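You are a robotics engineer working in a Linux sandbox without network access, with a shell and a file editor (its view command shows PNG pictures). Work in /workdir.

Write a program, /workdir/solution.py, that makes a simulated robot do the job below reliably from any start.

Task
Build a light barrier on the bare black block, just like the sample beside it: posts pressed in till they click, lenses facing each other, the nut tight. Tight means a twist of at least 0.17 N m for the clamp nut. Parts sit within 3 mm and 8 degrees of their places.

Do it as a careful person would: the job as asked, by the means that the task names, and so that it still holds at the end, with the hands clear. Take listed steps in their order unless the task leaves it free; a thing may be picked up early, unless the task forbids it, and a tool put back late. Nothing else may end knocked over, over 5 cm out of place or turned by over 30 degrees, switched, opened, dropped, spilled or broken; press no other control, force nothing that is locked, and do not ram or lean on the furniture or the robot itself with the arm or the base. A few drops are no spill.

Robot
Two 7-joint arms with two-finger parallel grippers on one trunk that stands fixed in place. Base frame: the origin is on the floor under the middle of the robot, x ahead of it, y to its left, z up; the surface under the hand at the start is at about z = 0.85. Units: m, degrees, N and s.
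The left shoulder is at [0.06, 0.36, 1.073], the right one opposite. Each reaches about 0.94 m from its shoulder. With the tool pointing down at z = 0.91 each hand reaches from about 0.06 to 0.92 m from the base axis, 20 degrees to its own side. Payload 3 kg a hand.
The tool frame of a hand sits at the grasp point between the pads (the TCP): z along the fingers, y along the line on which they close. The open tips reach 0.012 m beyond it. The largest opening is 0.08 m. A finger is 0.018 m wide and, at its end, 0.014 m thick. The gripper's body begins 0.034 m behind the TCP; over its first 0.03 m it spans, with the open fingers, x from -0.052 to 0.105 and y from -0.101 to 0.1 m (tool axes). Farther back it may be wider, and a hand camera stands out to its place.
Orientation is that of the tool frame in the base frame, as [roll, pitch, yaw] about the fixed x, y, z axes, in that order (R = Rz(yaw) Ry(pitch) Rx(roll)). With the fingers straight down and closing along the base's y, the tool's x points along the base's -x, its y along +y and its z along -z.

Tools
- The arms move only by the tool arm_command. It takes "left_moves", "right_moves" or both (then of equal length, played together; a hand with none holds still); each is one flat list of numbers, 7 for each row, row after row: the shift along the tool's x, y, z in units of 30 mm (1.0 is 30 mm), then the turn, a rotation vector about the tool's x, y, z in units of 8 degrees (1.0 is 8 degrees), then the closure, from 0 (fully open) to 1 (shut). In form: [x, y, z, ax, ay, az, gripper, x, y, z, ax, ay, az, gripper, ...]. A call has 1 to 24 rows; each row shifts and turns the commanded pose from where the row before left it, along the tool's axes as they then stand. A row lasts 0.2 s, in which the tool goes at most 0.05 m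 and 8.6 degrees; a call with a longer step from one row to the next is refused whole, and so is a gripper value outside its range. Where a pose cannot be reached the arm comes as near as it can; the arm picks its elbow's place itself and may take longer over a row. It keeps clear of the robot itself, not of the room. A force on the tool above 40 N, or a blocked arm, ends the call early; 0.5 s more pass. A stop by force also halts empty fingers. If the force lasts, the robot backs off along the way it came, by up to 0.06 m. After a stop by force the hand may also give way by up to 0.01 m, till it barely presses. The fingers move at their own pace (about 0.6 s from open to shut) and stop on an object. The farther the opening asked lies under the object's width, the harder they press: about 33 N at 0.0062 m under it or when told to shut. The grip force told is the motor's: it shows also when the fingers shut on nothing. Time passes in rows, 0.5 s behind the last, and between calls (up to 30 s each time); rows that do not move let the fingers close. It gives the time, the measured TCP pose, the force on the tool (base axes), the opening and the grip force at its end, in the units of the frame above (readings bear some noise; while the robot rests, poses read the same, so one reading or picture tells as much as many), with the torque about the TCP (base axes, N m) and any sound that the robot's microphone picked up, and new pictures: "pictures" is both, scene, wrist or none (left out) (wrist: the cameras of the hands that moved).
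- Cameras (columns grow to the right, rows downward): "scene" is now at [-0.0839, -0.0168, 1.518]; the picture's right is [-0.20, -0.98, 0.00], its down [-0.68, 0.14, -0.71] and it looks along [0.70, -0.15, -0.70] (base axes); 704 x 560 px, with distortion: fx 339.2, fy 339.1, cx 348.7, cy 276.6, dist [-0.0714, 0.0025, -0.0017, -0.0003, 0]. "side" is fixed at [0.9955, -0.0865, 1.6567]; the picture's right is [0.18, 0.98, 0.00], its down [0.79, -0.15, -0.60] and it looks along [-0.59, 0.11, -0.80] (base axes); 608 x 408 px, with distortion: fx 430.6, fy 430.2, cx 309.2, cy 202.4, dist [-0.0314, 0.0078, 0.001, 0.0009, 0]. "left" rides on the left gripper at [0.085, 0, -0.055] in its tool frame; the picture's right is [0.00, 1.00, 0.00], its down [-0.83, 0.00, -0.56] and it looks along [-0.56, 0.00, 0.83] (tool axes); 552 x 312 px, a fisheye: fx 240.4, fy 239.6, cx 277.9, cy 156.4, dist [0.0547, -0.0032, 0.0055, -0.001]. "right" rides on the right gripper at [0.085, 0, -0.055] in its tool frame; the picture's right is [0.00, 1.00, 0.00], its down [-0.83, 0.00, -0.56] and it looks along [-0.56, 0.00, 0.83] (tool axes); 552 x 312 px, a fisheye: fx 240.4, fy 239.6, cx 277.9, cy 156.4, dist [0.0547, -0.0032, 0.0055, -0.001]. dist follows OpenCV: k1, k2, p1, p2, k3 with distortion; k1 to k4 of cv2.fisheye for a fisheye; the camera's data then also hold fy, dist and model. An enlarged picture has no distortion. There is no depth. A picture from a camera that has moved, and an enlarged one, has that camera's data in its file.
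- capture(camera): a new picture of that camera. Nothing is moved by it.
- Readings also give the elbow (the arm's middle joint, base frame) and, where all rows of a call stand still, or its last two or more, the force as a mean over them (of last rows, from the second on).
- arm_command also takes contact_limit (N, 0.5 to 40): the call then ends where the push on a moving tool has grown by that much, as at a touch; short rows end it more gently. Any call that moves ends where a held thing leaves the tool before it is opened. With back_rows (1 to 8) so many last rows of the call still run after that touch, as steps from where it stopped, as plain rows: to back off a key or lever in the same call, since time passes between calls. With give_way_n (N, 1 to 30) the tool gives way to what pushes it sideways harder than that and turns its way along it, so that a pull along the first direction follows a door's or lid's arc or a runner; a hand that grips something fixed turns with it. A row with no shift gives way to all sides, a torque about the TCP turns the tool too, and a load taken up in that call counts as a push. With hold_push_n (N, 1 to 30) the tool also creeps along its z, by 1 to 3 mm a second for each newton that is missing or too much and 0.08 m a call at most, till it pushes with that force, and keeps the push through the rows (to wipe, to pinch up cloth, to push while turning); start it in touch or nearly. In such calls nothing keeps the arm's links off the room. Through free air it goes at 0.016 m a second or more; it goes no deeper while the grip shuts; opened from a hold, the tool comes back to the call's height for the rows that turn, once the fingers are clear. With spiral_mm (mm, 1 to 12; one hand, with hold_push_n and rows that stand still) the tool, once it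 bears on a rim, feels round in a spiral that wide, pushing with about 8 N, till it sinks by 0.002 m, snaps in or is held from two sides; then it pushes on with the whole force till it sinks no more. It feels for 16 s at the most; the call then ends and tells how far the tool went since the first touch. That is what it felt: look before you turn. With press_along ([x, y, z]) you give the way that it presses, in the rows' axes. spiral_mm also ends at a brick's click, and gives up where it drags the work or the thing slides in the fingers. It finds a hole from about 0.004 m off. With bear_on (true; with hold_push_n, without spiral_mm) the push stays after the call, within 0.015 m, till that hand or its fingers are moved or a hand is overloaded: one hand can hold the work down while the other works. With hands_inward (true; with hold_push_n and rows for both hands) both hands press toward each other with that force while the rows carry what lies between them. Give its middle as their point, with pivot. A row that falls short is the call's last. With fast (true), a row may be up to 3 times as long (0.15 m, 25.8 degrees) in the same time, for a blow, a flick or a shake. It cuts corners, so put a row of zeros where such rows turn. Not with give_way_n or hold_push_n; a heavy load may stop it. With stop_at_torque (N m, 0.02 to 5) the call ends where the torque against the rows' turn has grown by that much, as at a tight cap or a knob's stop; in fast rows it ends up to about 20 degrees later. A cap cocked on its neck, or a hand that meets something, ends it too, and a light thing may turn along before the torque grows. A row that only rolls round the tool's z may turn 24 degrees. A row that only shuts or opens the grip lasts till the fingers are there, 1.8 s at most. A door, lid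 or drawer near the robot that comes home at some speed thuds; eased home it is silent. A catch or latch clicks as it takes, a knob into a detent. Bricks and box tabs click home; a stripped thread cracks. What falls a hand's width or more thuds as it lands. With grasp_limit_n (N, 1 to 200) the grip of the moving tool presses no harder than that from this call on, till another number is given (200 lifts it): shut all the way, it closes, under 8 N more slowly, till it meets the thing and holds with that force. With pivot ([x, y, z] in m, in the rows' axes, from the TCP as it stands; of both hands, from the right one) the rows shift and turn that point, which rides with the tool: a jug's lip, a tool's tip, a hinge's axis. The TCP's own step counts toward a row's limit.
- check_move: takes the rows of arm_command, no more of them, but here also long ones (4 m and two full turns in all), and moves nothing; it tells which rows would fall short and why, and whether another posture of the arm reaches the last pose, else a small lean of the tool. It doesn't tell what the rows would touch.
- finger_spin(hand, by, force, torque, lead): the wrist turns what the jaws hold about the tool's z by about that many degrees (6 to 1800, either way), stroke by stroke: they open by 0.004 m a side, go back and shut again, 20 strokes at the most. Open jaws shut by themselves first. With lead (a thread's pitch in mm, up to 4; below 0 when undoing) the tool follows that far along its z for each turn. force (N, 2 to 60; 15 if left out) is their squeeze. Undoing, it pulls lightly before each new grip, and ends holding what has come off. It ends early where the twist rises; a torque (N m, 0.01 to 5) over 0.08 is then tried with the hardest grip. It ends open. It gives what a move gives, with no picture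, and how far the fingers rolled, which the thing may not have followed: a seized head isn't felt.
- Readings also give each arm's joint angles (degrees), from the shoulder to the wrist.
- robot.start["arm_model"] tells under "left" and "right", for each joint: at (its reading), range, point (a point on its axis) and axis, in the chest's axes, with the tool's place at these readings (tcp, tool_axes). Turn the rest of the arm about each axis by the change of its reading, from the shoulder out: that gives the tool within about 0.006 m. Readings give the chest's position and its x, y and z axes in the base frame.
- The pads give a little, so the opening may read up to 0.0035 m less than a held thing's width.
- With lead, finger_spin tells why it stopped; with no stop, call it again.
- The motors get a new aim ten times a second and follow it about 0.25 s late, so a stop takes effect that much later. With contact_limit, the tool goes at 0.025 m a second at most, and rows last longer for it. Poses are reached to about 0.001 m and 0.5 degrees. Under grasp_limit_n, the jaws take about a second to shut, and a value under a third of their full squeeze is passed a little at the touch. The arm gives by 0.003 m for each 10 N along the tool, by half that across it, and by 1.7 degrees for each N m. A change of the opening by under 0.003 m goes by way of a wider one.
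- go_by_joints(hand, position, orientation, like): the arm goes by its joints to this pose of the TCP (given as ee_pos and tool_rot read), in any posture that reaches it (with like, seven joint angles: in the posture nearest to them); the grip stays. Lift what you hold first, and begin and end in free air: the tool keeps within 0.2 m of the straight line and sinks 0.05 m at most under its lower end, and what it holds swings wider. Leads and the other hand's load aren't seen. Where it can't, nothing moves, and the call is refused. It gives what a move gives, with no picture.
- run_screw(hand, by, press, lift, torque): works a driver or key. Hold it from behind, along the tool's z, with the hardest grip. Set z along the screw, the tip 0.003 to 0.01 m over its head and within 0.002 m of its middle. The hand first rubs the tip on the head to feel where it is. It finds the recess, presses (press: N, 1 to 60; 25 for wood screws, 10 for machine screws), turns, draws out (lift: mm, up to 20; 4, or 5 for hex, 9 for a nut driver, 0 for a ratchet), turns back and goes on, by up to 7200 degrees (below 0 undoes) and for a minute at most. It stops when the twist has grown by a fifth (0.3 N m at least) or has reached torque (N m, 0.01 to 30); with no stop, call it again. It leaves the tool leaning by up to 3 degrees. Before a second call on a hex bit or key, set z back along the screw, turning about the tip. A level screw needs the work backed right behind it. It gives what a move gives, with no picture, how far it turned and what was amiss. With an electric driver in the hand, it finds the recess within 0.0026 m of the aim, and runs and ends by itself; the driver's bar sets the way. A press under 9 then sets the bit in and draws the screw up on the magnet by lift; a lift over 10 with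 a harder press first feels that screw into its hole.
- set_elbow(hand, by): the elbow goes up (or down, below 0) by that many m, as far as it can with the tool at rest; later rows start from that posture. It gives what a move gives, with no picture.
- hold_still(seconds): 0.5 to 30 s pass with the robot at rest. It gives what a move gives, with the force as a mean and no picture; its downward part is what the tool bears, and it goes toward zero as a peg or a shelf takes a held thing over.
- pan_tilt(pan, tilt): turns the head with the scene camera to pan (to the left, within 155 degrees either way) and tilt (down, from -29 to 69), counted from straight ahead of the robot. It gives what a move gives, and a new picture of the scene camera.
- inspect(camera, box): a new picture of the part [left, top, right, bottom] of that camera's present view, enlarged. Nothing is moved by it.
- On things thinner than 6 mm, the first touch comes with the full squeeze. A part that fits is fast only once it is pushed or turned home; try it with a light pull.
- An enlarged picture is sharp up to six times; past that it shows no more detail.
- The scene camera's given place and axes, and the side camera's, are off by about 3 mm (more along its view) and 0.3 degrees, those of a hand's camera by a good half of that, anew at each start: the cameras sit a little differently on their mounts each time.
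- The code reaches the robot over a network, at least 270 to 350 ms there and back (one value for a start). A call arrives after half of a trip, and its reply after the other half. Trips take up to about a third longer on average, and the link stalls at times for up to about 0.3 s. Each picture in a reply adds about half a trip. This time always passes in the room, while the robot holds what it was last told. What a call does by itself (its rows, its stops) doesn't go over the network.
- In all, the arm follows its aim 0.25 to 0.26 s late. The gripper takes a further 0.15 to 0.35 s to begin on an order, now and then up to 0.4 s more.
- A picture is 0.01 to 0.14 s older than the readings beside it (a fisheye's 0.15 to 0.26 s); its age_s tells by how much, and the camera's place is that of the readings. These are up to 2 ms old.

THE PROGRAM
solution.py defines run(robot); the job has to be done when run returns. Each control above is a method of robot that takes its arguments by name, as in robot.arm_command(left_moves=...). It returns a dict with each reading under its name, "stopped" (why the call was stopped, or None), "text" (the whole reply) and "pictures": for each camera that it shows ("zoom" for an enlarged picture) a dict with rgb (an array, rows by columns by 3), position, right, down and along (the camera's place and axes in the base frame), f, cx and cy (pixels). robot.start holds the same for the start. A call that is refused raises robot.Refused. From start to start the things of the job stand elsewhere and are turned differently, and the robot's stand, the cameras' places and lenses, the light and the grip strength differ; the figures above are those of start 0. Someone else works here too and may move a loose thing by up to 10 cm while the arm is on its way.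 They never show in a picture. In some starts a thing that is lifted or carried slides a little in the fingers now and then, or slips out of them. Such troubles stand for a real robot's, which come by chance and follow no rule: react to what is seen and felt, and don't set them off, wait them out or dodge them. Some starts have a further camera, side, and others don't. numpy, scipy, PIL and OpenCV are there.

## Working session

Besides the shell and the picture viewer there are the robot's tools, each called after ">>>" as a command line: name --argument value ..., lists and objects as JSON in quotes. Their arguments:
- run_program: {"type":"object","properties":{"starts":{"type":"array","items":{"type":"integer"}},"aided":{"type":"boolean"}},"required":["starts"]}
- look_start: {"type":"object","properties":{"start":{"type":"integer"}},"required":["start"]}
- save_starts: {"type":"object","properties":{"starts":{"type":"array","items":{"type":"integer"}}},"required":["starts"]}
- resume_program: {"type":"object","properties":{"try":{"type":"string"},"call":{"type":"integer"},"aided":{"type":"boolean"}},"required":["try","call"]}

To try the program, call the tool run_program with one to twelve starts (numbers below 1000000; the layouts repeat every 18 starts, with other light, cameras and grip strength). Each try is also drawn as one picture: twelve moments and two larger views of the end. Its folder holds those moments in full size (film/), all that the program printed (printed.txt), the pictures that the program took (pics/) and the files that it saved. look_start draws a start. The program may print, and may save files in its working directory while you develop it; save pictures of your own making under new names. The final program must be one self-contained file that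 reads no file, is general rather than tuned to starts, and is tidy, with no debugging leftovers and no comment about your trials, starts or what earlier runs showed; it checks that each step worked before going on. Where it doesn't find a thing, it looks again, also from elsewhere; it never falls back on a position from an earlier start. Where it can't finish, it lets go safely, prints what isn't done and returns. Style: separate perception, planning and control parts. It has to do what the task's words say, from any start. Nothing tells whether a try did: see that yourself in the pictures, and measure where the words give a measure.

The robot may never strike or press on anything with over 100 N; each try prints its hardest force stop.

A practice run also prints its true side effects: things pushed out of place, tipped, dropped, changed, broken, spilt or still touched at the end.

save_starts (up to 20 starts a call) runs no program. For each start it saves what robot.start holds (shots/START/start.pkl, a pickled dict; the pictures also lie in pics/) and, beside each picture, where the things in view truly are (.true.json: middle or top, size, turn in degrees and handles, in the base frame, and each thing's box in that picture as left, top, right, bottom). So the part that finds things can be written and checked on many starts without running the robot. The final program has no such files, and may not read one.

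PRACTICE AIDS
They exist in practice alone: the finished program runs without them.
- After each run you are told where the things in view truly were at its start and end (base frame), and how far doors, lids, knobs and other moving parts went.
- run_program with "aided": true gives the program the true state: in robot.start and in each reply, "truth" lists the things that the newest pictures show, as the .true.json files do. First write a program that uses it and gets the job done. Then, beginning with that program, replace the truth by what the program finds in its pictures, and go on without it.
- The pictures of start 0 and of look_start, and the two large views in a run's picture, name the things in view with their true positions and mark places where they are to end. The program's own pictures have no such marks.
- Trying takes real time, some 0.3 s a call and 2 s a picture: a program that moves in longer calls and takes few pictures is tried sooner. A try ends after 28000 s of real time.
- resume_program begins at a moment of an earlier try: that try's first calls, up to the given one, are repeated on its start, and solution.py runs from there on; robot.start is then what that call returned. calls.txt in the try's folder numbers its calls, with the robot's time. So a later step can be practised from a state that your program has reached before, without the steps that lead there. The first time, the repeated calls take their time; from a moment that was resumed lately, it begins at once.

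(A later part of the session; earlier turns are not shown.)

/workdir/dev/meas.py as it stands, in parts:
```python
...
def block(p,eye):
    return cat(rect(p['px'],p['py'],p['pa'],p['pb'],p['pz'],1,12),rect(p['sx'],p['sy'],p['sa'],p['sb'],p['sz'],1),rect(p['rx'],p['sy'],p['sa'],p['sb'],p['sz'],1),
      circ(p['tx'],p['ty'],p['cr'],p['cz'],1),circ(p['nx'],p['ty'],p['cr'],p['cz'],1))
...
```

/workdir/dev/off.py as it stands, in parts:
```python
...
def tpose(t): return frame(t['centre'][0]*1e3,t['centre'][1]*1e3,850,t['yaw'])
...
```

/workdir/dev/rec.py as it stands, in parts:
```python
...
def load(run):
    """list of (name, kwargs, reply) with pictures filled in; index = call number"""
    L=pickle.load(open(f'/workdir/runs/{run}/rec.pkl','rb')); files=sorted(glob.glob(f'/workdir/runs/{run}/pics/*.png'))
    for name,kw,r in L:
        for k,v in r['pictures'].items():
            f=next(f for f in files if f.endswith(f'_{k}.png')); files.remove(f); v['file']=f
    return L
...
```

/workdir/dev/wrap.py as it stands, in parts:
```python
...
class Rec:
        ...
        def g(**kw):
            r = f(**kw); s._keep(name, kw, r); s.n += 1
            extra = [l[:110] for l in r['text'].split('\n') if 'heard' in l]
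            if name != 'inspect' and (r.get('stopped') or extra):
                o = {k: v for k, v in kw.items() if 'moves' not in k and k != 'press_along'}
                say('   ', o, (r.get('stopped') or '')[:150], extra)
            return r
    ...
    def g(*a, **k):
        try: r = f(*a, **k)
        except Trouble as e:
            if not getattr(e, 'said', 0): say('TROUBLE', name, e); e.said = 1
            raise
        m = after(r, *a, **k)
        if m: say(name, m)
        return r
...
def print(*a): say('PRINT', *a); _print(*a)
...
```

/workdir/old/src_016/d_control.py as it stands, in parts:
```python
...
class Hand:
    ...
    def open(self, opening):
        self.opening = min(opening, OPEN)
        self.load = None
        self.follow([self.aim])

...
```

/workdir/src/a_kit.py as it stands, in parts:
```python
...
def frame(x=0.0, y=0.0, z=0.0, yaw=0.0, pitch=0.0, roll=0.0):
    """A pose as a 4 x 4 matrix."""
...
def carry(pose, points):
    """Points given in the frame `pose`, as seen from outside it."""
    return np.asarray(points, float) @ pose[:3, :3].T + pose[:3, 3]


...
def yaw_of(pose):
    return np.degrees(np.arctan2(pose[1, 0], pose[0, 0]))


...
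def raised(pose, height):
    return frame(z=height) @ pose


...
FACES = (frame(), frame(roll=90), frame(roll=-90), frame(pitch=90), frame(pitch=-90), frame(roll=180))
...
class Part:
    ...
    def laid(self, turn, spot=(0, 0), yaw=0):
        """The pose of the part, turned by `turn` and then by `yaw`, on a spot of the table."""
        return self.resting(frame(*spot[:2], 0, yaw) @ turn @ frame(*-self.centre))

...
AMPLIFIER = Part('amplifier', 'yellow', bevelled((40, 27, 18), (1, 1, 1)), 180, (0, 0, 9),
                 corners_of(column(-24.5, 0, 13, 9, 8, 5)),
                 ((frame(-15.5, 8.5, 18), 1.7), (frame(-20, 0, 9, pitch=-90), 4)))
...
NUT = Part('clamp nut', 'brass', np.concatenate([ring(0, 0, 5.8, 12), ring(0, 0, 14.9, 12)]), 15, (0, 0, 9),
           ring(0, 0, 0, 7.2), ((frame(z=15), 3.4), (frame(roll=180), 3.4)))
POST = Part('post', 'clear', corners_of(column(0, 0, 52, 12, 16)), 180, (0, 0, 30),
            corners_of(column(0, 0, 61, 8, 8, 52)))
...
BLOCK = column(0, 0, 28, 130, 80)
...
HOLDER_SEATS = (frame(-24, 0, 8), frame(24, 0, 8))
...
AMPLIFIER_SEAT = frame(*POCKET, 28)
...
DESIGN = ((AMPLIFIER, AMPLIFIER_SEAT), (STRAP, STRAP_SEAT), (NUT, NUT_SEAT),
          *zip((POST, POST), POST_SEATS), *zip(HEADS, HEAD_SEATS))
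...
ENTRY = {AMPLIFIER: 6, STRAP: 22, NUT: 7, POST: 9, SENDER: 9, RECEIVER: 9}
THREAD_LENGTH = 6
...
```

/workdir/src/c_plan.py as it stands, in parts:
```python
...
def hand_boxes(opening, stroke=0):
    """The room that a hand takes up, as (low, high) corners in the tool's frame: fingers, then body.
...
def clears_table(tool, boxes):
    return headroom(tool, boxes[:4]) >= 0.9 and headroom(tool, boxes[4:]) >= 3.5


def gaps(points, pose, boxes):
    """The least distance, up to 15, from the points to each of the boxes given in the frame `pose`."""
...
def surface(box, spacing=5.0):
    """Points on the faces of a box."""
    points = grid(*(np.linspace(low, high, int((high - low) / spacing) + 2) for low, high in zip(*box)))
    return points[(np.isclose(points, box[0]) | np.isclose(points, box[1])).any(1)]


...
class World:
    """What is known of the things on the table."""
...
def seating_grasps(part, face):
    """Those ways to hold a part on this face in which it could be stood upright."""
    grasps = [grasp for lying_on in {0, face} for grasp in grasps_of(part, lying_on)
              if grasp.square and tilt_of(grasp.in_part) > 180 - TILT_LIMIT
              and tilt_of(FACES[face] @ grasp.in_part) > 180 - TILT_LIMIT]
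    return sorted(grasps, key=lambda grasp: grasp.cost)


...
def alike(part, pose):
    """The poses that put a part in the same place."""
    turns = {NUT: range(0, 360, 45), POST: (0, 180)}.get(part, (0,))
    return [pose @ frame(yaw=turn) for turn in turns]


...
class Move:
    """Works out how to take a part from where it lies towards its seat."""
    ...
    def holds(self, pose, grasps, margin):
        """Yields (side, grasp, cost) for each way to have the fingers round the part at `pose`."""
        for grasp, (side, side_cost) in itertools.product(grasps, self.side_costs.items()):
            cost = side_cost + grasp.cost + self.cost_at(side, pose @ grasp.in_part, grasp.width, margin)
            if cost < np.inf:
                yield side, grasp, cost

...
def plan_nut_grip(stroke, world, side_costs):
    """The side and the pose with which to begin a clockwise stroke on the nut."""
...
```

```bash
cd /workdir/dev && ls ../shots | head -5; ls ../shots/100 ../shots/100/pics; python3 - <<'EOF'
import json,glob
f=glob.glob('/workdir/shots/100/**/*scene*.true.json',recursive=True)[0]
d=json.load(open(f))
print(type(d)); 
for t in (d if isinstance(d,list) else d.get('things',d)): print(t)
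EOF
```

```text
0
1
10
100
101
../shots/100:
pics
start.pkl

../shots/100/pics:
000_left.json
000_left.png
000_left.true.json
000_right.json
000_right.png
000_right.true.json
000_scene.json
000_scene.png
000_scene.true.json
000_side.json
000_side.png
000_side.true.json
<class 'dict'>
{'name': 'barrier block', 'centre': [0.573, 0.123, 0.884], 'size': [0.13, 0.08, 0.068], 'yaw': -137.0, 'tilt': 0, 'foot_top_z': [0.85, 0.918], 'box': [274, 259, 333, 309]}
{'name': 'sender head', 'centre': [0.805, -0.103, 0.86], 'size': [0.023, 0.016, 0.02], 'yaw': 84.0, 'tilt': 0, 'foot_top_z': [0.85, 0.87], 'box': [385, 224, 394, 232]}
{'name': 'receiver head', 'centre': [0.623, -0.068, 0.86], 'size': [0.023, 0.016, 0.02], 'yaw': -100.0, 'tilt': 0, 'foot_top_z': [0.85, 0.87], 'box': [375, 266, 385, 277]}
{'name': 'fibre amplifier', 'centre': [0.519, -0.058, 0.859], 'size': [0.049, 0.027, 0.018], 'yaw': 51.0, 'tilt': 0, 'foot_top_z': [0.85, 0.868], 'box': [367, 292, 388, 310]}
{'name': 'clamp strap', 'centre': [0.609, 0.006, 0.854], 'size': [0.063, 0.018, 0.009], 'yaw': 119.0, 'tilt': 0, 'foot_top_z': [0.85, 0.859], 'box': [339, 269, 364, 283]}
{'name': 'acrylic post', 'centre': [0.738, 0.014, 0.888], 'size': [0.012, 0.016, 0.061], 'yaw': -84.0, 'tilt': 0, 'foot_top_z': [0.858, 0.919], 'box': [347, 224, 352, 242]}
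{'name': 'acrylic post', 'centre': [0.743, -0.034, 0.888], 'size': [0.012, 0.016, 0.061], 'yaw': -84.0, 'tilt': 0, 'foot_top_z': [0.858, 0.919], 'box': [364, 223, 369, 241]}
{'name': 'clamp nut', 'centre': [0.479, 0.037, 0.857], 'size': [0.024, 0.024, 0.015], 'yaw': -29.0, 'tilt': 0, 'foot_top_z': [0.85, 0.865], 'box': [332, 309, 342, 320]}
{'name': 'post holder', 'centre': [0.741, -0.01, 0.86], 'size': [0.09, 0.044, 0.02], 'yaw': -84.0, 'tilt': 0, 'foot_top_z': [0.85, 0.87], 'box': [341, 235, 375, 250]}
{'name': 'sample barrier', 'centre': [0.463, 0.217, 0.9], 'size': [0.13, 0.08, 0.1], 'yaw': -37.0, 'tilt': 0, 'foot_top_z': [0.85, 0.95], 'box': [221, 273, 290, 349]}
{'name': 'controller power switch', 'centre': [0.735, 0.381, 0.973], 'handles': [[0.736, 0.382, 0.978]], 'moves': 'turns', 'axis': [-0.71, 0.71, 0.0], 'pivot': [0.732, 0.378, 0.96], 'now': 18.0, 'shut_open': [-18.0, 18.0]}
{'name': 'gate cable plug', 'centre': [0.688, 0.314, 0.878], 'size': [0.016, 0.016, 0.054], 'yaw': -45.0, 'tilt': 90, 'foot_top_z': [0.87, 0.886], 'box': [229, 242, 242, 254]}
{'name': 'zero button', 'centre': [0.803, 0.308, 0.959], 'handles': [[0.803, 0.308, 0.962]], 'moves': 'slides', 'axis': [0.0, 0.0, -1.0], 'now': -0.0, 'shut_open': [0.0, 0.003]}
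{'name': 'gate sensor cable', 'centre': [0.888, -0.015, 0.857], 'corners': [[1.208, -0.237, 0.866], [0.668, 0.293, 0.878], [0.632, 0.211, 0.855], [1.2, -0.252, 0.884]], 'top_z': 0.885, 'box': [240, 171, 418, 270]}
{'name': 'seat cable plug', 'centre': [0.736, 0.266, 0.878], 'size': [0.016, 0.016, 0.054], 'yaw': -45.0, 'tilt': 90, 'foot_top_z': [0.87, 0.886], 'box': [251, 231, 264, 242]}
{'name': 'holder sensor cable', 'centre': [0.873, 0.025, 0.861], 'corners': [[0.764, 0.198, 0.878], [0.744, 0.169, 0.866], [1.015, -0.121, 0.9], [1.023, -0.12, 0.9]], 'top_z': 0.9, 'box': [282, 177, 393, 240]}
```

```bash
cd /workdir/dev; cat > lay.py <<'EOF'
from off import *
import json
def layouts():
    out={}
    for s in range(108,126):
        T={}
        for f in glob.glob(f'/workdir/shots/{s}/pics/*.true.json'):
            d=json.load(open(f)); d=d if isinstance(d,list) else d.get('things',d)
            for t in d:
                if 'yaw' in t: T.setdefault(t['name'],t)
        out[s%18]=T
    return out
if __name__=='__main__':
  for k,T in sorted(layouts().items()):
    b,s,h=(tpose(T[n]) for n in ('barrier block','sample barrier','post holder'))
    rel=inv(b)@s; rh=inv(b)@h
    print(k,'block',b[:2,3],round(yaw_of(b)),'sample rel',rel[:2,3],round(yaw_of(rel)),'dist',round(norm(rel[:2,3])),'holder rel',rh[:2,3],round(yaw_of(rh)))
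EOF
python3 lay.py
```

```text
0 block [491.  44.] -136 sample rel [ -45.41 -193.86] 78 dist 199 holder rel [-44.27 145.62] 91
1 block [512.  95.] -46 sample rel [-159.06   77.14] 24 dist 177 holder rel [189.21  99.48] 18
2 block [496. 136.] -50 sample rel [-160.56  -38.89] 29 dist 165 holder rel [153.94  49.67] 0
3 block [565.  80.] 149 sample rel [153.53 -53.58] 158 dist 163 holder rel [-116.68   93.22] 165
4 block [629.  42.] -43 sample rel [-167.77  -42.96] 5 dist 173 holder rel [192.18  12.39] -2
5 block [535. 151.] -51 sample rel [-173.44  -40.98] 14 dist 178 holder rel [172.96  38.8 ] 30
6 block [677.  75.] -54 sample rel [ -52.44 -116.41] 9 dist 128 holder rel [149.48 -17.13] 6
7 block [703. 102.] -49 sample rel [-187.43  -76.9 ] 27 dist 203 holder rel [ 160.32 -123.47] 34
8 block [540. 165.] -57 sample rel [-151.2  -135.51] 21 dist 203 holder rel [144.96   8.4 ] 7
9 block [664. 133.] -45 sample rel [-174.66   34.65] 10 dist 178 holder rel [145.66  -8.49] 32
10 block [573. 123.] -137 sample rel [  16.34 -143.77] 100 dist 145 holder rel [-32.16 211.85] 53
11 block [534. 114.] 139 sample rel [168.04 -19.55] -174 dist 169 holder rel [-205.67   79.59] 171
12 block [560. 132.] -52 sample rel [-159.43   10.35] 6 dist 160 holder rel [151.67 -28.4 ] 43
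13 block [550.  90.] -31 sample rel [-194.31    1.08] -2 dist 194 holder rel [  93.05 -147.09] -37
14 block [607. 110.] -51 sample rel [-164.67  -36.5 ] 37 dist 169 holder rel [151.53  32.99] -18Traceback (most recent call last):
  File "/workdir/dev/lay.py", line 15, in <module>
    b,s,h=(tpose(T[n]) for n in ('barrier block','sample barrier','post holder'))
    ^^^^^
  File "/workdir/dev/lay.py", line 15, in <genexpr>
    b,s,h=(tpose(T[n]) for n in ('barrier block','sample barrier','post holder'))
                 ~^^^
KeyError: 'post holder'
```

```bash
cd /workdir/dev && cat > lay.py <<'EOF'
from off import *
import json,os
def layouts():
    out={}
    for s in sorted(int(x) for x in os.listdir('/workdir/shots') if x.isdigit()):
        T=out.setdefault(s%18,{})
        for f in glob.glob(f'/workdir/shots/{s}/pics/*.true.json'):
            d=json.load(open(f)); d=d if isinstance(d,list) else d.get('things',d)
            for t in d:
                if 'yaw' in t: T.setdefault(t['name'],t)
    return out
def world_of(T):
    b,s=(tpose(T[n]) for n in ('barrier block','sample barrier'))
    return World(b,s,tpose(T['post holder']) if 'post holder' in T else None)
def seat_options(w):
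    res=[]
    w.mounted=[]; w.stocked=list(HOLDER_SEATS)
    for part,seat in DESIGN:
        rest=w.block@raised(seat,THREAD_LENGTH*(part is NUT))
        if part is POST: w.stocked=w.stocked[1:]
        m=Move(part,frame(0,0,850),rest,w,{'left':0,'right':0})
        lying=part.laid(FACES[0])
        G=[g for g in seating_grasps(part,0) if clears_table(lying@g.in_part,hand_boxes(g.width))]
        H=[h for s in alike(part,rest)[:4] for h in m.holds(s,G,2.4)]
        res.append((part.name,len(H),round(min([h[2] for h in H],default=99),1)))
        w.mounted.append((part,seat))
        if part is NUT:
            for stroke in (240,):
                try: plan_nut_grip(stroke,w,{'left':0,'right':0}); res.append(('spin',1,0))
                except Trouble: res.append(('spin',0,99))
    try: plan_nut_grip(36,w,{'left':0,'right':0}); res.append(('tight',1,0))
    except Trouble: res.append(('tight',0,99))
    return res
if __name__=='__main__':
  for k,T in sorted(layouts().items()):
    if k%2!=int(sys.argv[1]): continue
    w=world_of(T); rel=inv(w.block)@w.sample
    print(k,rel[:2,3].round(),round(yaw_of(rel)),' '.join(f'{n.split()[-1][:4]}:{c}/{x}' for n,c,x in seat_options(w)),flush=True)
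EOF
(timeout 550 python3 lay.py 0 > /tmp/l0 2>&1 & timeout 550 python3 lay.py 1 >/tmp/l1 2>&1; wait); cat /tmp/l0 /tmp/l1 | sort -n
```

```text
0 [ -45. -194.] 78 ampl:443/3.2 stra:930/2.8 nut:9409/2.5 spin:1/0 post:2958/1.2 post:2114/1.2 head:270/2.4 head:248/2.4 tigh:1/0
1 [-159.   77.] 24 ampl:321/3.2 stra:772/2.8 nut:9241/2.5 spin:1/0 post:2904/1.2 post:1882/1.2 head:207/2.4 head:190/2.4 tigh:1/0
2 [-161.  -39.] 29 ampl:196/3.2 stra:758/2.8 nut:9560/2.5 spin:1/0 post:1372/1.5 post:1834/1.2 head:157/2.4 head:190/2.4 tigh:1/0
3 [154. -54.] 158 ampl:426/3.2 stra:709/2.8 nut:8511/2.5 spin:1/0 post:2924/1.2 post:1642/1.2 head:276/2.4 head:248/2.4 tigh:1/0
4 [-168.  -43.] 5 ampl:182/3.2 stra:692/2.8 nut:8737/2.5 spin:1/0 post:2060/1.3 post:1418/1.2 head:207/2.4 head:169/2.4 tigh:1/0
5 [-173.  -43.] 15 ampl:208/3.2 stra:753/2.8 nut:9351/2.5 spin:1/0 post:1644/1.5 post:1738/1.2 head:168/2.4 head:190/2.4 tigh:1/0
6 [ -53. -117.] 9 ampl:4/12.3 stra:417/3.5 nut:6407/2.5 spin:1/0 post:1428/1.2 post:1404/1.2 head:195/2.4 head:144/2.4 tigh:1/0
7 [-187.  -77.] 27 ampl:288/3.2 stra:606/2.8 nut:7148/2.5 spin:1/0 post:1644/1.2 post:1028/1.2 head:60/2.4 head:32/2.4 tigh:1/0
8 [-151. -136.] 21 ampl:210/3.2 stra:557/2.8 nut:8793/2.5 spin:1/0 post:2230/1.2 post:1734/1.2 head:132/2.4 head:174/2.4 tigh:1/0
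9 [-175.   35.] 10 ampl:316/3.2 stra:649/2.8 nut:7964/2.5 spin:1/0 post:1250/1.2 post:1256/1.2 head:69/2.4 head:42/2.4 tigh:1/0
10 [  16. -144.] 100 ampl:19/8.6 stra:482/4.7 nut:8275/2.5 spin:1/0 post:2446/1.2 post:1556/1.2 head:225/2.4 head:244/2.4 tigh:1/0
11 [168. -20.] -174 ampl:341/3.2 stra:526/2.8 nut:8511/2.5 spin:1/0 post:3212/1.2 post:1858/1.2 head:249/2.4 head:191/2.4 tigh:1/0
12 [-159.   10.] 6 ampl:220/3.2 stra:727/2.8 nut:9242/2.5 spin:1/0 post:1560/1.5 post:1738/1.2 head:187/2.4 head:190/2.4 tigh:1/0
13 [-194.    1.] -2 ampl:373/3.2 stra:858/2.8 nut:9225/2.5 spin:1/0 post:2044/1.5 post:1620/1.2 head:246/2.4 head:254/2.4 tigh:1/0
14 [-165.  -37.] 37 ampl:226/3.2 stra:746/2.8 nut:8918/2.5 spin:1/0 post:1368/1.5 post:1660/1.2 head:183/2.4 head:184/2.4 tigh:1/0
15 [-182.  -42.] -19 ampl:263/3.2 stra:856/2.8 nut:9397/2.5 spin:1/0 post:2490/1.2 post:1780/1.2 head:207/2.4 head:190/2.4 tigh:1/0
16 [  11. -169.] 88 ampl:56/8.1 stra:470/4.9 nut:8691/2.5 spin:1/0 post:2882/1.2 post:1686/1.2 head:270/2.4 head:250/2.4 tigh:1/0
17 [-152.   43.] -2 ampl:308/3.2 stra:636/2.8 nut:7958/2.5 spin:1/0 post:1746/1.2 post:1220/1.2 head:190/2.4 head:106/2.4 tigh:1/0
```

```bash
cd /workdir/dev && cat > t_cant.py <<'EOF'
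from lay import *
def canted(part,seat,angle):
    turn=frame(z=ENTRY[part]/2,roll=angle)@frame(z=-ENTRY[part]/2)
    return raised(seat@turn,-carry(turn,part.hull)[:,2].min())
def gap(a,b):
    P=surface(BLOCK,7); return gaps(carry(a,P),b,(BLOCK+[[-12,-12,0],[12,12,0]])[None]).min()+12
def options(w,part,seat):
    m=Move(part,frame(0,0,850),seat,w,{'left':0,'right':0}); lying=part.laid(FACES[0])
    G=[g for g in seating_grasps(part,0) if clears_table(lying@g.in_part,hand_boxes(g.width))]
    H=list(m.holds(seat,G,2.4)); b=min(H,key=lambda h:h[2],default=None)
    return f'{len(H):3d}/{b[2]:4.1f}' if b else '  -     '
L=layouts()
if sys.argv[1]=='real':
  for k in (6,10,16):
    w=world_of(L[k]); print(k,[(a,options(w,AMPLIFIER,canted(AMPLIFIER,w.block@AMPLIFIER_SEAT,a))) for a in (0,-6,-9,-12,6)])
else:
  rng=np.random.default_rng(int(sys.argv[1])); t0=time.time()
  while time.time()-t0<400:
    b=frame(rng.uniform(490,700),rng.uniform(40,165),850,rng.choice([-50,-137,140,40],p=[.55,.15,.15,.15])+rng.uniform(-15,15))
    a=np.radians(rng.uniform(80,200)); d=rng.uniform(115,180)
    s=frame(b[0,3]+d*np.cos(a),b[1,3]+d*np.sin(a),850,-35+rng.uniform(-35,35))
    if gap(b,s)<22: continue
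    w=World(b,s); rel=inv(b)@s
    if not (abs(rel[0,3]+20)<110 and rel[1,3]<0): continue
    print(rel[:2,3].round(),round(yaw_of(rel)),round(yaw_of(b)),' | '.join(options(w,AMPLIFIER,canted(AMPLIFIER,w.block@AMPLIFIER_SEAT,a)) for a in (0,-6,-9,-12)),flush=True)
EOF
python3 t_cant.py real; (timeout 500 python3 t_cant.py 1 > /tmp/c1 & timeout 500 python3 t_cant.py 2 >/tmp/c2; wait); cat /tmp/c1 /tmp/c2 | wc -l;  cat /tmp/c1 /tmp/c2 | grep -v '/ [3-7]\.[0-9] |.*|.*|' | head -70
```

```text
6 [(0, '  4/12.3'), (-6, '  4/12.0'), (-9, ' 23/10.0'), (-12, '100/ 6.2'), (6, '  4/12.0')]
10 [(0, ' 19/ 8.6'), (-6, ' 27/ 8.8'), (-9, ' 97/ 7.1'), (-12, '237/ 4.9'), (6, ' 25/ 8.8')]
16 [(0, ' 56/ 8.1'), (-6, '349/ 5.0'), (-9, '335/ 3.9'), (-12, '276/ 4.2'), (6, ' 75/ 8.1')]
142
[ -53. -155.] 5 -62  11/11.6 | 198/ 4.5 | 182/ 3.5 | 113/ 4.2
[ -71. -128.] -8 -41  24/ 9.4 |  46/ 9.1 |  98/ 7.2 | 135/ 4.7
[ -34. -165.] 49 -61   6/10.2 |  35/ 8.7 | 107/ 6.1 | 120/ 4.2
[ -41. -169.] 25 -58  44/ 8.5 | 170/ 4.6 | 146/ 3.6 | 104/ 4.2
[ -52. -146.] 20 -59   6/10.8 |  19/ 9.9 |  62/ 7.4 | 119/ 4.7
[ -11. -158.] 70 -136  13/10.5 |  27/ 9.8 | 145/ 7.1 | 246/ 4.6
[ -61. -111.] -1 -61   5/10.4 |   5/10.5 |  19/ 9.6 |  64/ 6.1
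[  10. -144.] 88 -133  24/ 8.3 |  24/ 8.1 |  61/ 7.4 | 203/ 5.1
[ -41. -163.] 44 -62  15/ 9.8 |  52/ 8.5 | 142/ 6.1 | 141/ 4.2
[  24. -146.] 121 -134  11/ 9.5 |  73/ 8.4 | 269/ 5.9 | 265/ 4.2
[ -70. -126.] -1 -46  29/ 8.4 |  43/ 8.5 |  95/ 7.3 | 116/ 5.1
[ -49. -132.] 13 -55   -      |   4/11.3 |  27/ 9.2 | 113/ 5.4
[ -73. -134.] -10 -47  26/ 8.9 |  51/ 8.7 | 116/ 6.1 | 155/ 4.2
[ -52. -136.] 34 -56  16/ 9.0 |  23/ 9.0 |  59/ 7.4 |  73/ 5.9
[ -33. -152.] 1 -59   -      | 249/ 4.7 | 241/ 3.7 | 173/ 4.2
[ -57. -109.] 2 -44   2/12.3 |   -      |   2/10.5 |  21/ 7.9
[ -77. -103.] -17 -35  36/ 8.4 |  54/ 8.5 |  98/ 7.7 |  98/ 6.0
[ -54. -123.] -8 -48   -      |   2/12.1 |  44/ 7.9 | 180/ 5.0
[ -62. -135.] 12 -54  20/ 9.8 |  20/ 9.1 |  30/ 7.4 |  41/ 5.1
[ -39. -147.] 20 -61   1/11.0 |   3/ 9.7 |  42/ 6.9 |  63/ 4.7
[ -22. -142.] 26 -62  45/ 8.2 |  40/ 7.4 |  75/ 6.5 | 153/ 5.1
[ -37. -148.] 59 -59  35/ 8.4 |  51/ 8.4 |  98/ 7.0 | 126/ 5.4
[ -46. -172.] 29 -63  40/ 9.2 | 177/ 4.1 | 169/ 3.5 | 140/ 4.2
[ -53. -121.] 13 -54   2/11.9 |   5/11.0 |  12/ 9.6 |  38/ 6.1
[ -65. -126.] -3 -53  12/ 9.8 |  21/ 9.5 |  27/ 7.8 |  47/ 5.0
[ -13. -167.] 80 -133  25/ 9.6 |  88/ 8.0 | 245/ 5.5 | 268/ 4.2
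[ -53. -153.] 20 -63   6/10.3 |  24/ 9.3 | 107/ 6.1 | 144/ 4.2
[ -74. -121.] -3 -47  35/ 8.4 |  45/ 8.5 |  98/ 7.3 | 110/ 5.3
[  28. -150.] 126 -133  66/ 8.3 | 343/ 5.0 | 329/ 4.0 | 279/ 4.2
[ -38. -144.] 57 -61  35/ 8.4 |  44/ 8.5 |  90/ 7.3 | 105/ 5.7
[ -34. -139.] 30 -64   9/10.4 |   9/10.2 |  37/ 7.9 | 128/ 5.6
```

```bash
cd /workdir/dev && cat wrap.py; grep -n "def find_bare_table" -A32 ../src/b_see.py; grep -n "def on_block" -A8 ../src/*.py; grep -n "SCREWING" ../src/*.py
```

```text
# ---------------- dev only ----------------
import pickle, time, traceback
np.set_printoptions(precision=1, suppress=True, linewidth=200)
LOG, TEXT, REPLAY = [], [], False
TNAME = {AMPLIFIER: 'fibre amplifier', STRAP: 'clamp strap', NUT: 'clamp nut', SENDER: 'sender head', RECEIVER: 'receiver head', POST: 'acrylic post'}
class Rec:
    def __init__(s, robot):
        s._r = robot; s.start = robot.start; s.Refused = robot.Refused; s.truth = []; s.t = 0
        s._keep('start', {}, robot.start)
    def _keep(s, name, kw, r):
        s.t = r.get('t', s.t)
        if r.get('pictures'): s.truth = r.get('truth') or []
        if REPLAY: return
        c = dict(r); c['pictures'] = {}
        for k, v in (r.get('pictures') or {}).items():
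            v = dict(v); v['sum'] = int(v.pop('rgb').sum()); c['pictures'][k] = v
        LOG.append((name, kw, c))
    def __getattr__(s, name):
        f = getattr(s._r, name)
        def g(**kw):
            r = f(**kw); s._keep(name, kw, r); s.n += 1
            extra = [l[:110] for l in r['text'].split('\n') if 'heard' in l]
            if name != 'inspect' and (r.get('stopped') or extra):
                o = {k: v for k, v in kw.items() if 'moves' not in k and k != 'press_along'}
                say('   ', o, (r.get('stopped') or '')[:150], extra)
            return r
        return g
    n = 0
R = None
def say(*a): TEXT.append(f'{R.t:6.1f} #{R.n} ' + ' '.join(map(str, a)))
def terr(name, pose, mid, per=360):
    c = carry(pose, mid); ts = [t for t in R.truth if t['name'] == name and 'centre' in t]
    if not ts: return '?'
    t = min(ts, key=lambda t: norm(np.array(t['centre']) * 1e3 - c))
    return f"{c - np.array(t['centre']) * 1e3} {wrap(yaw_of(pose) - t.get('yaw', 0), per):.1f}" + (f" tilt {t['tilt']}" if t.get('tilt') else '')
def perr(part, pose):
    return terr(TNAME[part], pose, part.box.mean(0), 15 if part is NUT else 180 if part is POST else 360)
def hook(owner, name, after):
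    get = (lambda: owner[name]) if isinstance(owner, dict) else (lambda: getattr(owner, name))
    try: f = get()
    except (KeyError, AttributeError): return
    def g(*a, **k):
        try: r = f(*a, **k)
        except Trouble as e:
            if not getattr(e, 'said', 0): say('TROUBLE', name, e); e.said = 1
            raise
        m = after(r, *a, **k)
        if m: say(name, m)
        return r
    owner.__setitem__(name, g) if isinstance(owner, dict) else setattr(owner, name, g)
G = globals()
def berr(w): return terr('barrier block', w.block, [0, 0, 34])
def lean_of(T): return np.degrees(np.arcsin(np.clip(T[:3, 2] @ frame(yaw=heading_of(T))[:3, 0], -1, 1)))
QUIET = [0]
def quiet(owner, name):
    f = owner[name] if isinstance(owner, dict) else getattr(owner, name)
    def g(*a, **k):
        QUIET[0] += 1
        try: return f(*a, **k)
        finally: QUIET[0] -= 1
    owner.__setitem__(name, g) if isinstance(owner, dict) else setattr(owner, name, g)
for n in ('locate_part', 'locate_block', 'read_sample'): quiet(G, n)
quiet(Scout, 'note_neighbours')
_plan_step = plan_step
def plan_step(part, sources, seat, world, side_costs):
    if SIMDROPS.get('drag', 0) > 0 and part is POST and POST in world.loose and tilt_of(sources[0]) > 60:
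        move = Move(part, sources[0], seat, world, side_costs); ways = list(move.ways_out())
        move.ways_out = lambda: [w for w in ways if norm(w[0]) > 25]
        drag = move.drag()
        if drag:
            SIMDROPS['drag'] -= 1
            return drag
    return _plan_step(part, sources, seat, world, side_costs)
hook(G, 'fit_camera_mount', lambda r, *a, **k: f'{np.round(r.values[:6] * [1, 1, 1, 10, 10, 10], 1)} {r.share:.2f}')
for n in ('fit_block', 'locate_block'):
    hook(G, n, lambda r, *a, **k: not QUIET[0] and f"{r.values} {r.share:.2f} n{r.matched} err {terr('barrier block', r.pose, [0, 0, 34])}")
hook(G, 'fit_holder', lambda r, *a, **k: f"{r.share:.2f} n{r.matched} err {terr('post holder', r.pose, [0, 0, 10], 180)}")
hook(G, 'fit_part', lambda r, p, part, *a, **k: not QUIET[0] and f'{part.colour} {r.values} {r.share:.2f} err {perr(part, r.pose)}')
hook(G, 'fit_held', lambda r, p, part, *a, **k: f'{part.colour} {r.values} {r.share:.2f} err {perr(part, r.pose)}')
hook(G, 'locate_part', lambda r, s, part: f'{part.colour} n{len(s)} {r.share:.2f} tilt {tilt_of(r.pose):.0f}')
hook(G, 'locate_post', lambda r, p, near, reach, *a: f'near {near} reach {reach} score {r[1]:.0f} tilt {tilt_of(r[0]):.0f} at {POST.middle(r[0])} err {perr(POST, r[0])}')
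hook(G, 'plan_step', lambda r, part, src, seat, *a, **k: r and f'{part.name} {r.side} cost {r.cost:.1f} lean {lean_of(r.source @ r.grasp.in_part):.0f} tilt {180 - tilt_of(r.target @ r.grasp.in_part):.0f} at {r.grasp.in_part[:3, 3]} {"" if r.final else "DRAG " + str((r.target - r.source)[:2, 3]) + str(part.middle(r.source)) if r.dragged else "RELAY"}')
hook(Scout, 'survey', lambda r, s, *a: ' '.join(f'{p.colour}{P[:2, 3]}' for p, P in s.world.loose.items()))
hook(Scout, 'find_base', lambda r, s, name, *a: f'{name} {r[:2, 3]} {yaw_of(r):.0f}')
for n in ('search_block', 'search_holder'): hook(G, n, lambda r, *a, **k: not QUIET[0] and f'{r[0][:2, 3]} {yaw_of(r[0]):.0f} {r[1]:.2f}')
hook(Scout, 'take_stock', lambda r, s: f'shift {s.scene.shift} bare {len(s.world.bare_table)} block {berr(s.world)} {s.calibrated}')
hook(Scout, 'examine_sample', lambda r, s: terr('sample barrier', s.world.sample, [0, 0, 50]) + str([p.colour for p, _ in s.world.design]))
hook(Scout, 'examine_part', lambda r, s, part: f'{part.colour} face {face_of(r)} tilt {tilt_of(r):.0f} err {perr(part, r)}')
hook(Scout, 'examine_post', lambda r, s: f'face {face_of(r)} tilt {tilt_of(r):.0f} err {perr(POST, r)}')
hook(Scout, 'height_above', lambda r, s, h, part, seat: f'{part.colour} {r:.1f} err {perr(part, s.world.block @ seat)}')
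hook(Scout, 'examine_load', lambda r, s, h, *a, **k: h.load and f'w{h.width:.1f} true-off {perr(h.load[0], h.pose @ h.load[1])}')
for n in ('examine_holder', 'examine_block', 'calibrate', 'view', 'recheck'): hook(Scout, n, lambda *a, **k: None)
for n in ('drag', 'pick', 'insert', 'set_down', 'tighten_nut', 'run_nut_down', 'mount'): hook(Builder, n, lambda *a, **k: 'done')
hook(Hand, 'can_reach', lambda r, *a, **k: not r and 'NO')
hook(Hand, 'press', lambda r, h, *a, **k: f'{a} snap {h.snapped} z {(h.pose @ h.load[1])[2, 3] - TABLE if h.load else 0:.1f}')
hook(Hand, 'settle', lambda r, h, g, *a, **k: (apart(g, h.pose) > 1 or twist(g, h.pose) > 0.8) and f'left {h.pose[:3, 3] - g[:3, 3]} {twist(g, h.pose):.1f}')
hook(Hand, 'twist_against', lambda r, h, t, a, st: f'{t} -> {r:d} wind {wind_of(h.side, h.pose):.0f} w{h.width:.1f} nut {[(t["centre"][2], t["yaw"]) for t in R.truth if t["name"] == "clamp nut"]}')
_build = Builder.build
def dev_build(s):
    try: _build(s)
    except Exception:
        say(traceback.format_exc()); raise
Builder.build = dev_build
SIMDROPS = {}
_travel = Hand.travel
def sim_travel(h, goal, obstacles):
    part = h.load and h.load[0]
    if part and SIMDROPS.get(part, 0) > 0 and apart(h.aim, goal) > 60:
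        SIMDROPS[part] -= 1
        corners = plan_route(h.side, h.aim, goal, obstacles, max(h.width, h.opening), h.load)
        poses = through(h.side, corners, 25, 8)[1:-1]
        n = int(SIMRNG.uniform(0.0, 0.7) * len(poses)) + 1
        h.follow(poses[:n])
        lost = (part, h.pose @ h.load[1]); h.load = None; h.opening = min(h.width + 14, OPEN)
        h.follow(poses[n:n + 2] or [h.aim]); h.lost = lost
        say('SIMDROP', part.name, lost[1][:3, 3])
        raise Trouble(f'the {part.name} slipped out of the fingers')
    return _travel(h, goal, obstacles)
Hand.travel = sim_travel
SIMRNG = None
def sim_plan(robot):
    global SIMRNG
    SIMRNG = np.random.default_rng(int(robot.start['pictures']['scene']['rgb'].sum()) % 100000)
    SIMDROPS.update(SIMWANTED)
SIMWANTED = {}
_run = run
_print = print
def print(*a): say('PRINT', *a); _print(*a)
def run(robot):
    global R
    sim_plan(robot); R = Rec(robot)
    try: _run(R)
    except Exception:
        say(traceback.format_exc()); _print(traceback.format_exc()[-600:])
    _print('t', R.t, 'calls', R.n)
    if not REPLAY:
        pickle.dump(LOG, open('rec.pkl', 'wb')); open('log.txt', 'w').write('\n'.join(TEXT) + '\n')
445:def find_bare_table(picture, movable):
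446-    """Points with only perforated table round them, once the `movable` bodies are gone."""
447-    scale = area_scale(picture, WORK_AREA)
448-    light = picture.tone('light')
449-    web = cv2.morphologyEx(light, cv2.MORPH_CLOSE, disc(9 * scale))
450-    perforated = cv2.blur(web - light, disc(16 * scale).shape) > 0.04 * web
451-    bare = np.float32(perforated & (web > 0.55) & (picture.mask('yellow') == 0) | picture.cover(movable, 12 * scale))
452-    spots = table_spots(picture, bare, 12)
453-    surroundings = np.concatenate([ring(0, 0, 0, radius) for radius in (8, 17, 26, 35)])
454-    return spots[sample(bare, picture.project(spots[:, None] + surroundings)).mean(1) > 0.97]
455-
456-
457-def find_controller(picture):
458-    """Points that fill the controller, which stands behind its steel-blue panel."""
459-    scale = area_scale(picture, WORK_AREA)
460-    hue, saturation, value = picture.hsv.transpose(2, 0, 1)
461-    panel = np.uint8((np.abs(hue - 205) < 25) & (saturation > 0.22) & (value > 0.2))
462-    panel *= picture.cover([grid(*WORK_AREA, (TABLE, TABLE + 130))], 40 * scale)
463-    panel = cv2.morphologyEx(cv2.morphologyEx(panel, cv2.MORPH_OPEN, disc(2)), cv2.MORPH_CLOSE, disc(24 * scale))
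464-    contour = max(cv2.findContours(panel, cv2.RETR_EXTERNAL, cv2.CHAIN_APPROX_SIMPLE)[0], key=cv2.contourArea,
465-                  default=np.zeros((1, 1, 2), np.int32))
466-    covered = np.zeros_like(panel)
467-    if cv2.contourArea(contour) > (50 * scale) ** 2:
468-        cv2.fillConvexPoly(covered, cv2.convexHull(contour), 1)
469-    return np.concatenate([table_spots(picture, covered, 12) + [0, 0, height] for height in range(10, 135, 15)])
470-
471-
472-def find_cables(picture, known):
473-    """Points on the yellow cables. The `known` bodies are none."""
474-    free = 1 - picture.cover(known, 6 * area_scale(picture, WORK_AREA))
475-    return table_spots(picture, picture.mask('yellow') * free, 4) + [0, 0, 6]
476-
477-
../src/b_see.py:484:def on_block(point, block, inset=0):
../src/b_see.py-485-    return np.all(np.abs(carry(inv(block), point)[:2]) < BLOCK[1, :2] - inset)
../src/b_see.py-486-
../src/b_see.py-487-
../src/b_see.py-488-def level_at(picture, pixel, blocks):
../src/b_see.py-489-    """The height of what a pixel shows: the top of one of the blocks, or else the table."""
../src/b_see.py-490-    point = picture.on_level(pixel, TABLE + BLOCK[1, 2])
../src/b_see.py-491-    return point[2] if any(on_block(point, block) for block in blocks) else TABLE
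../src/b_see.py-492-
../src/b_see.py:273:SCREWING, BETWEEN_PADS = (0.2, 0.2, 4, 0.01, 0.01, 0.01), (2, 0.4, 2, 0.5, 4, 0.5)
../src/e_job.py:342:        fit = fit_part([picture], part, pose, SCREWING)
```

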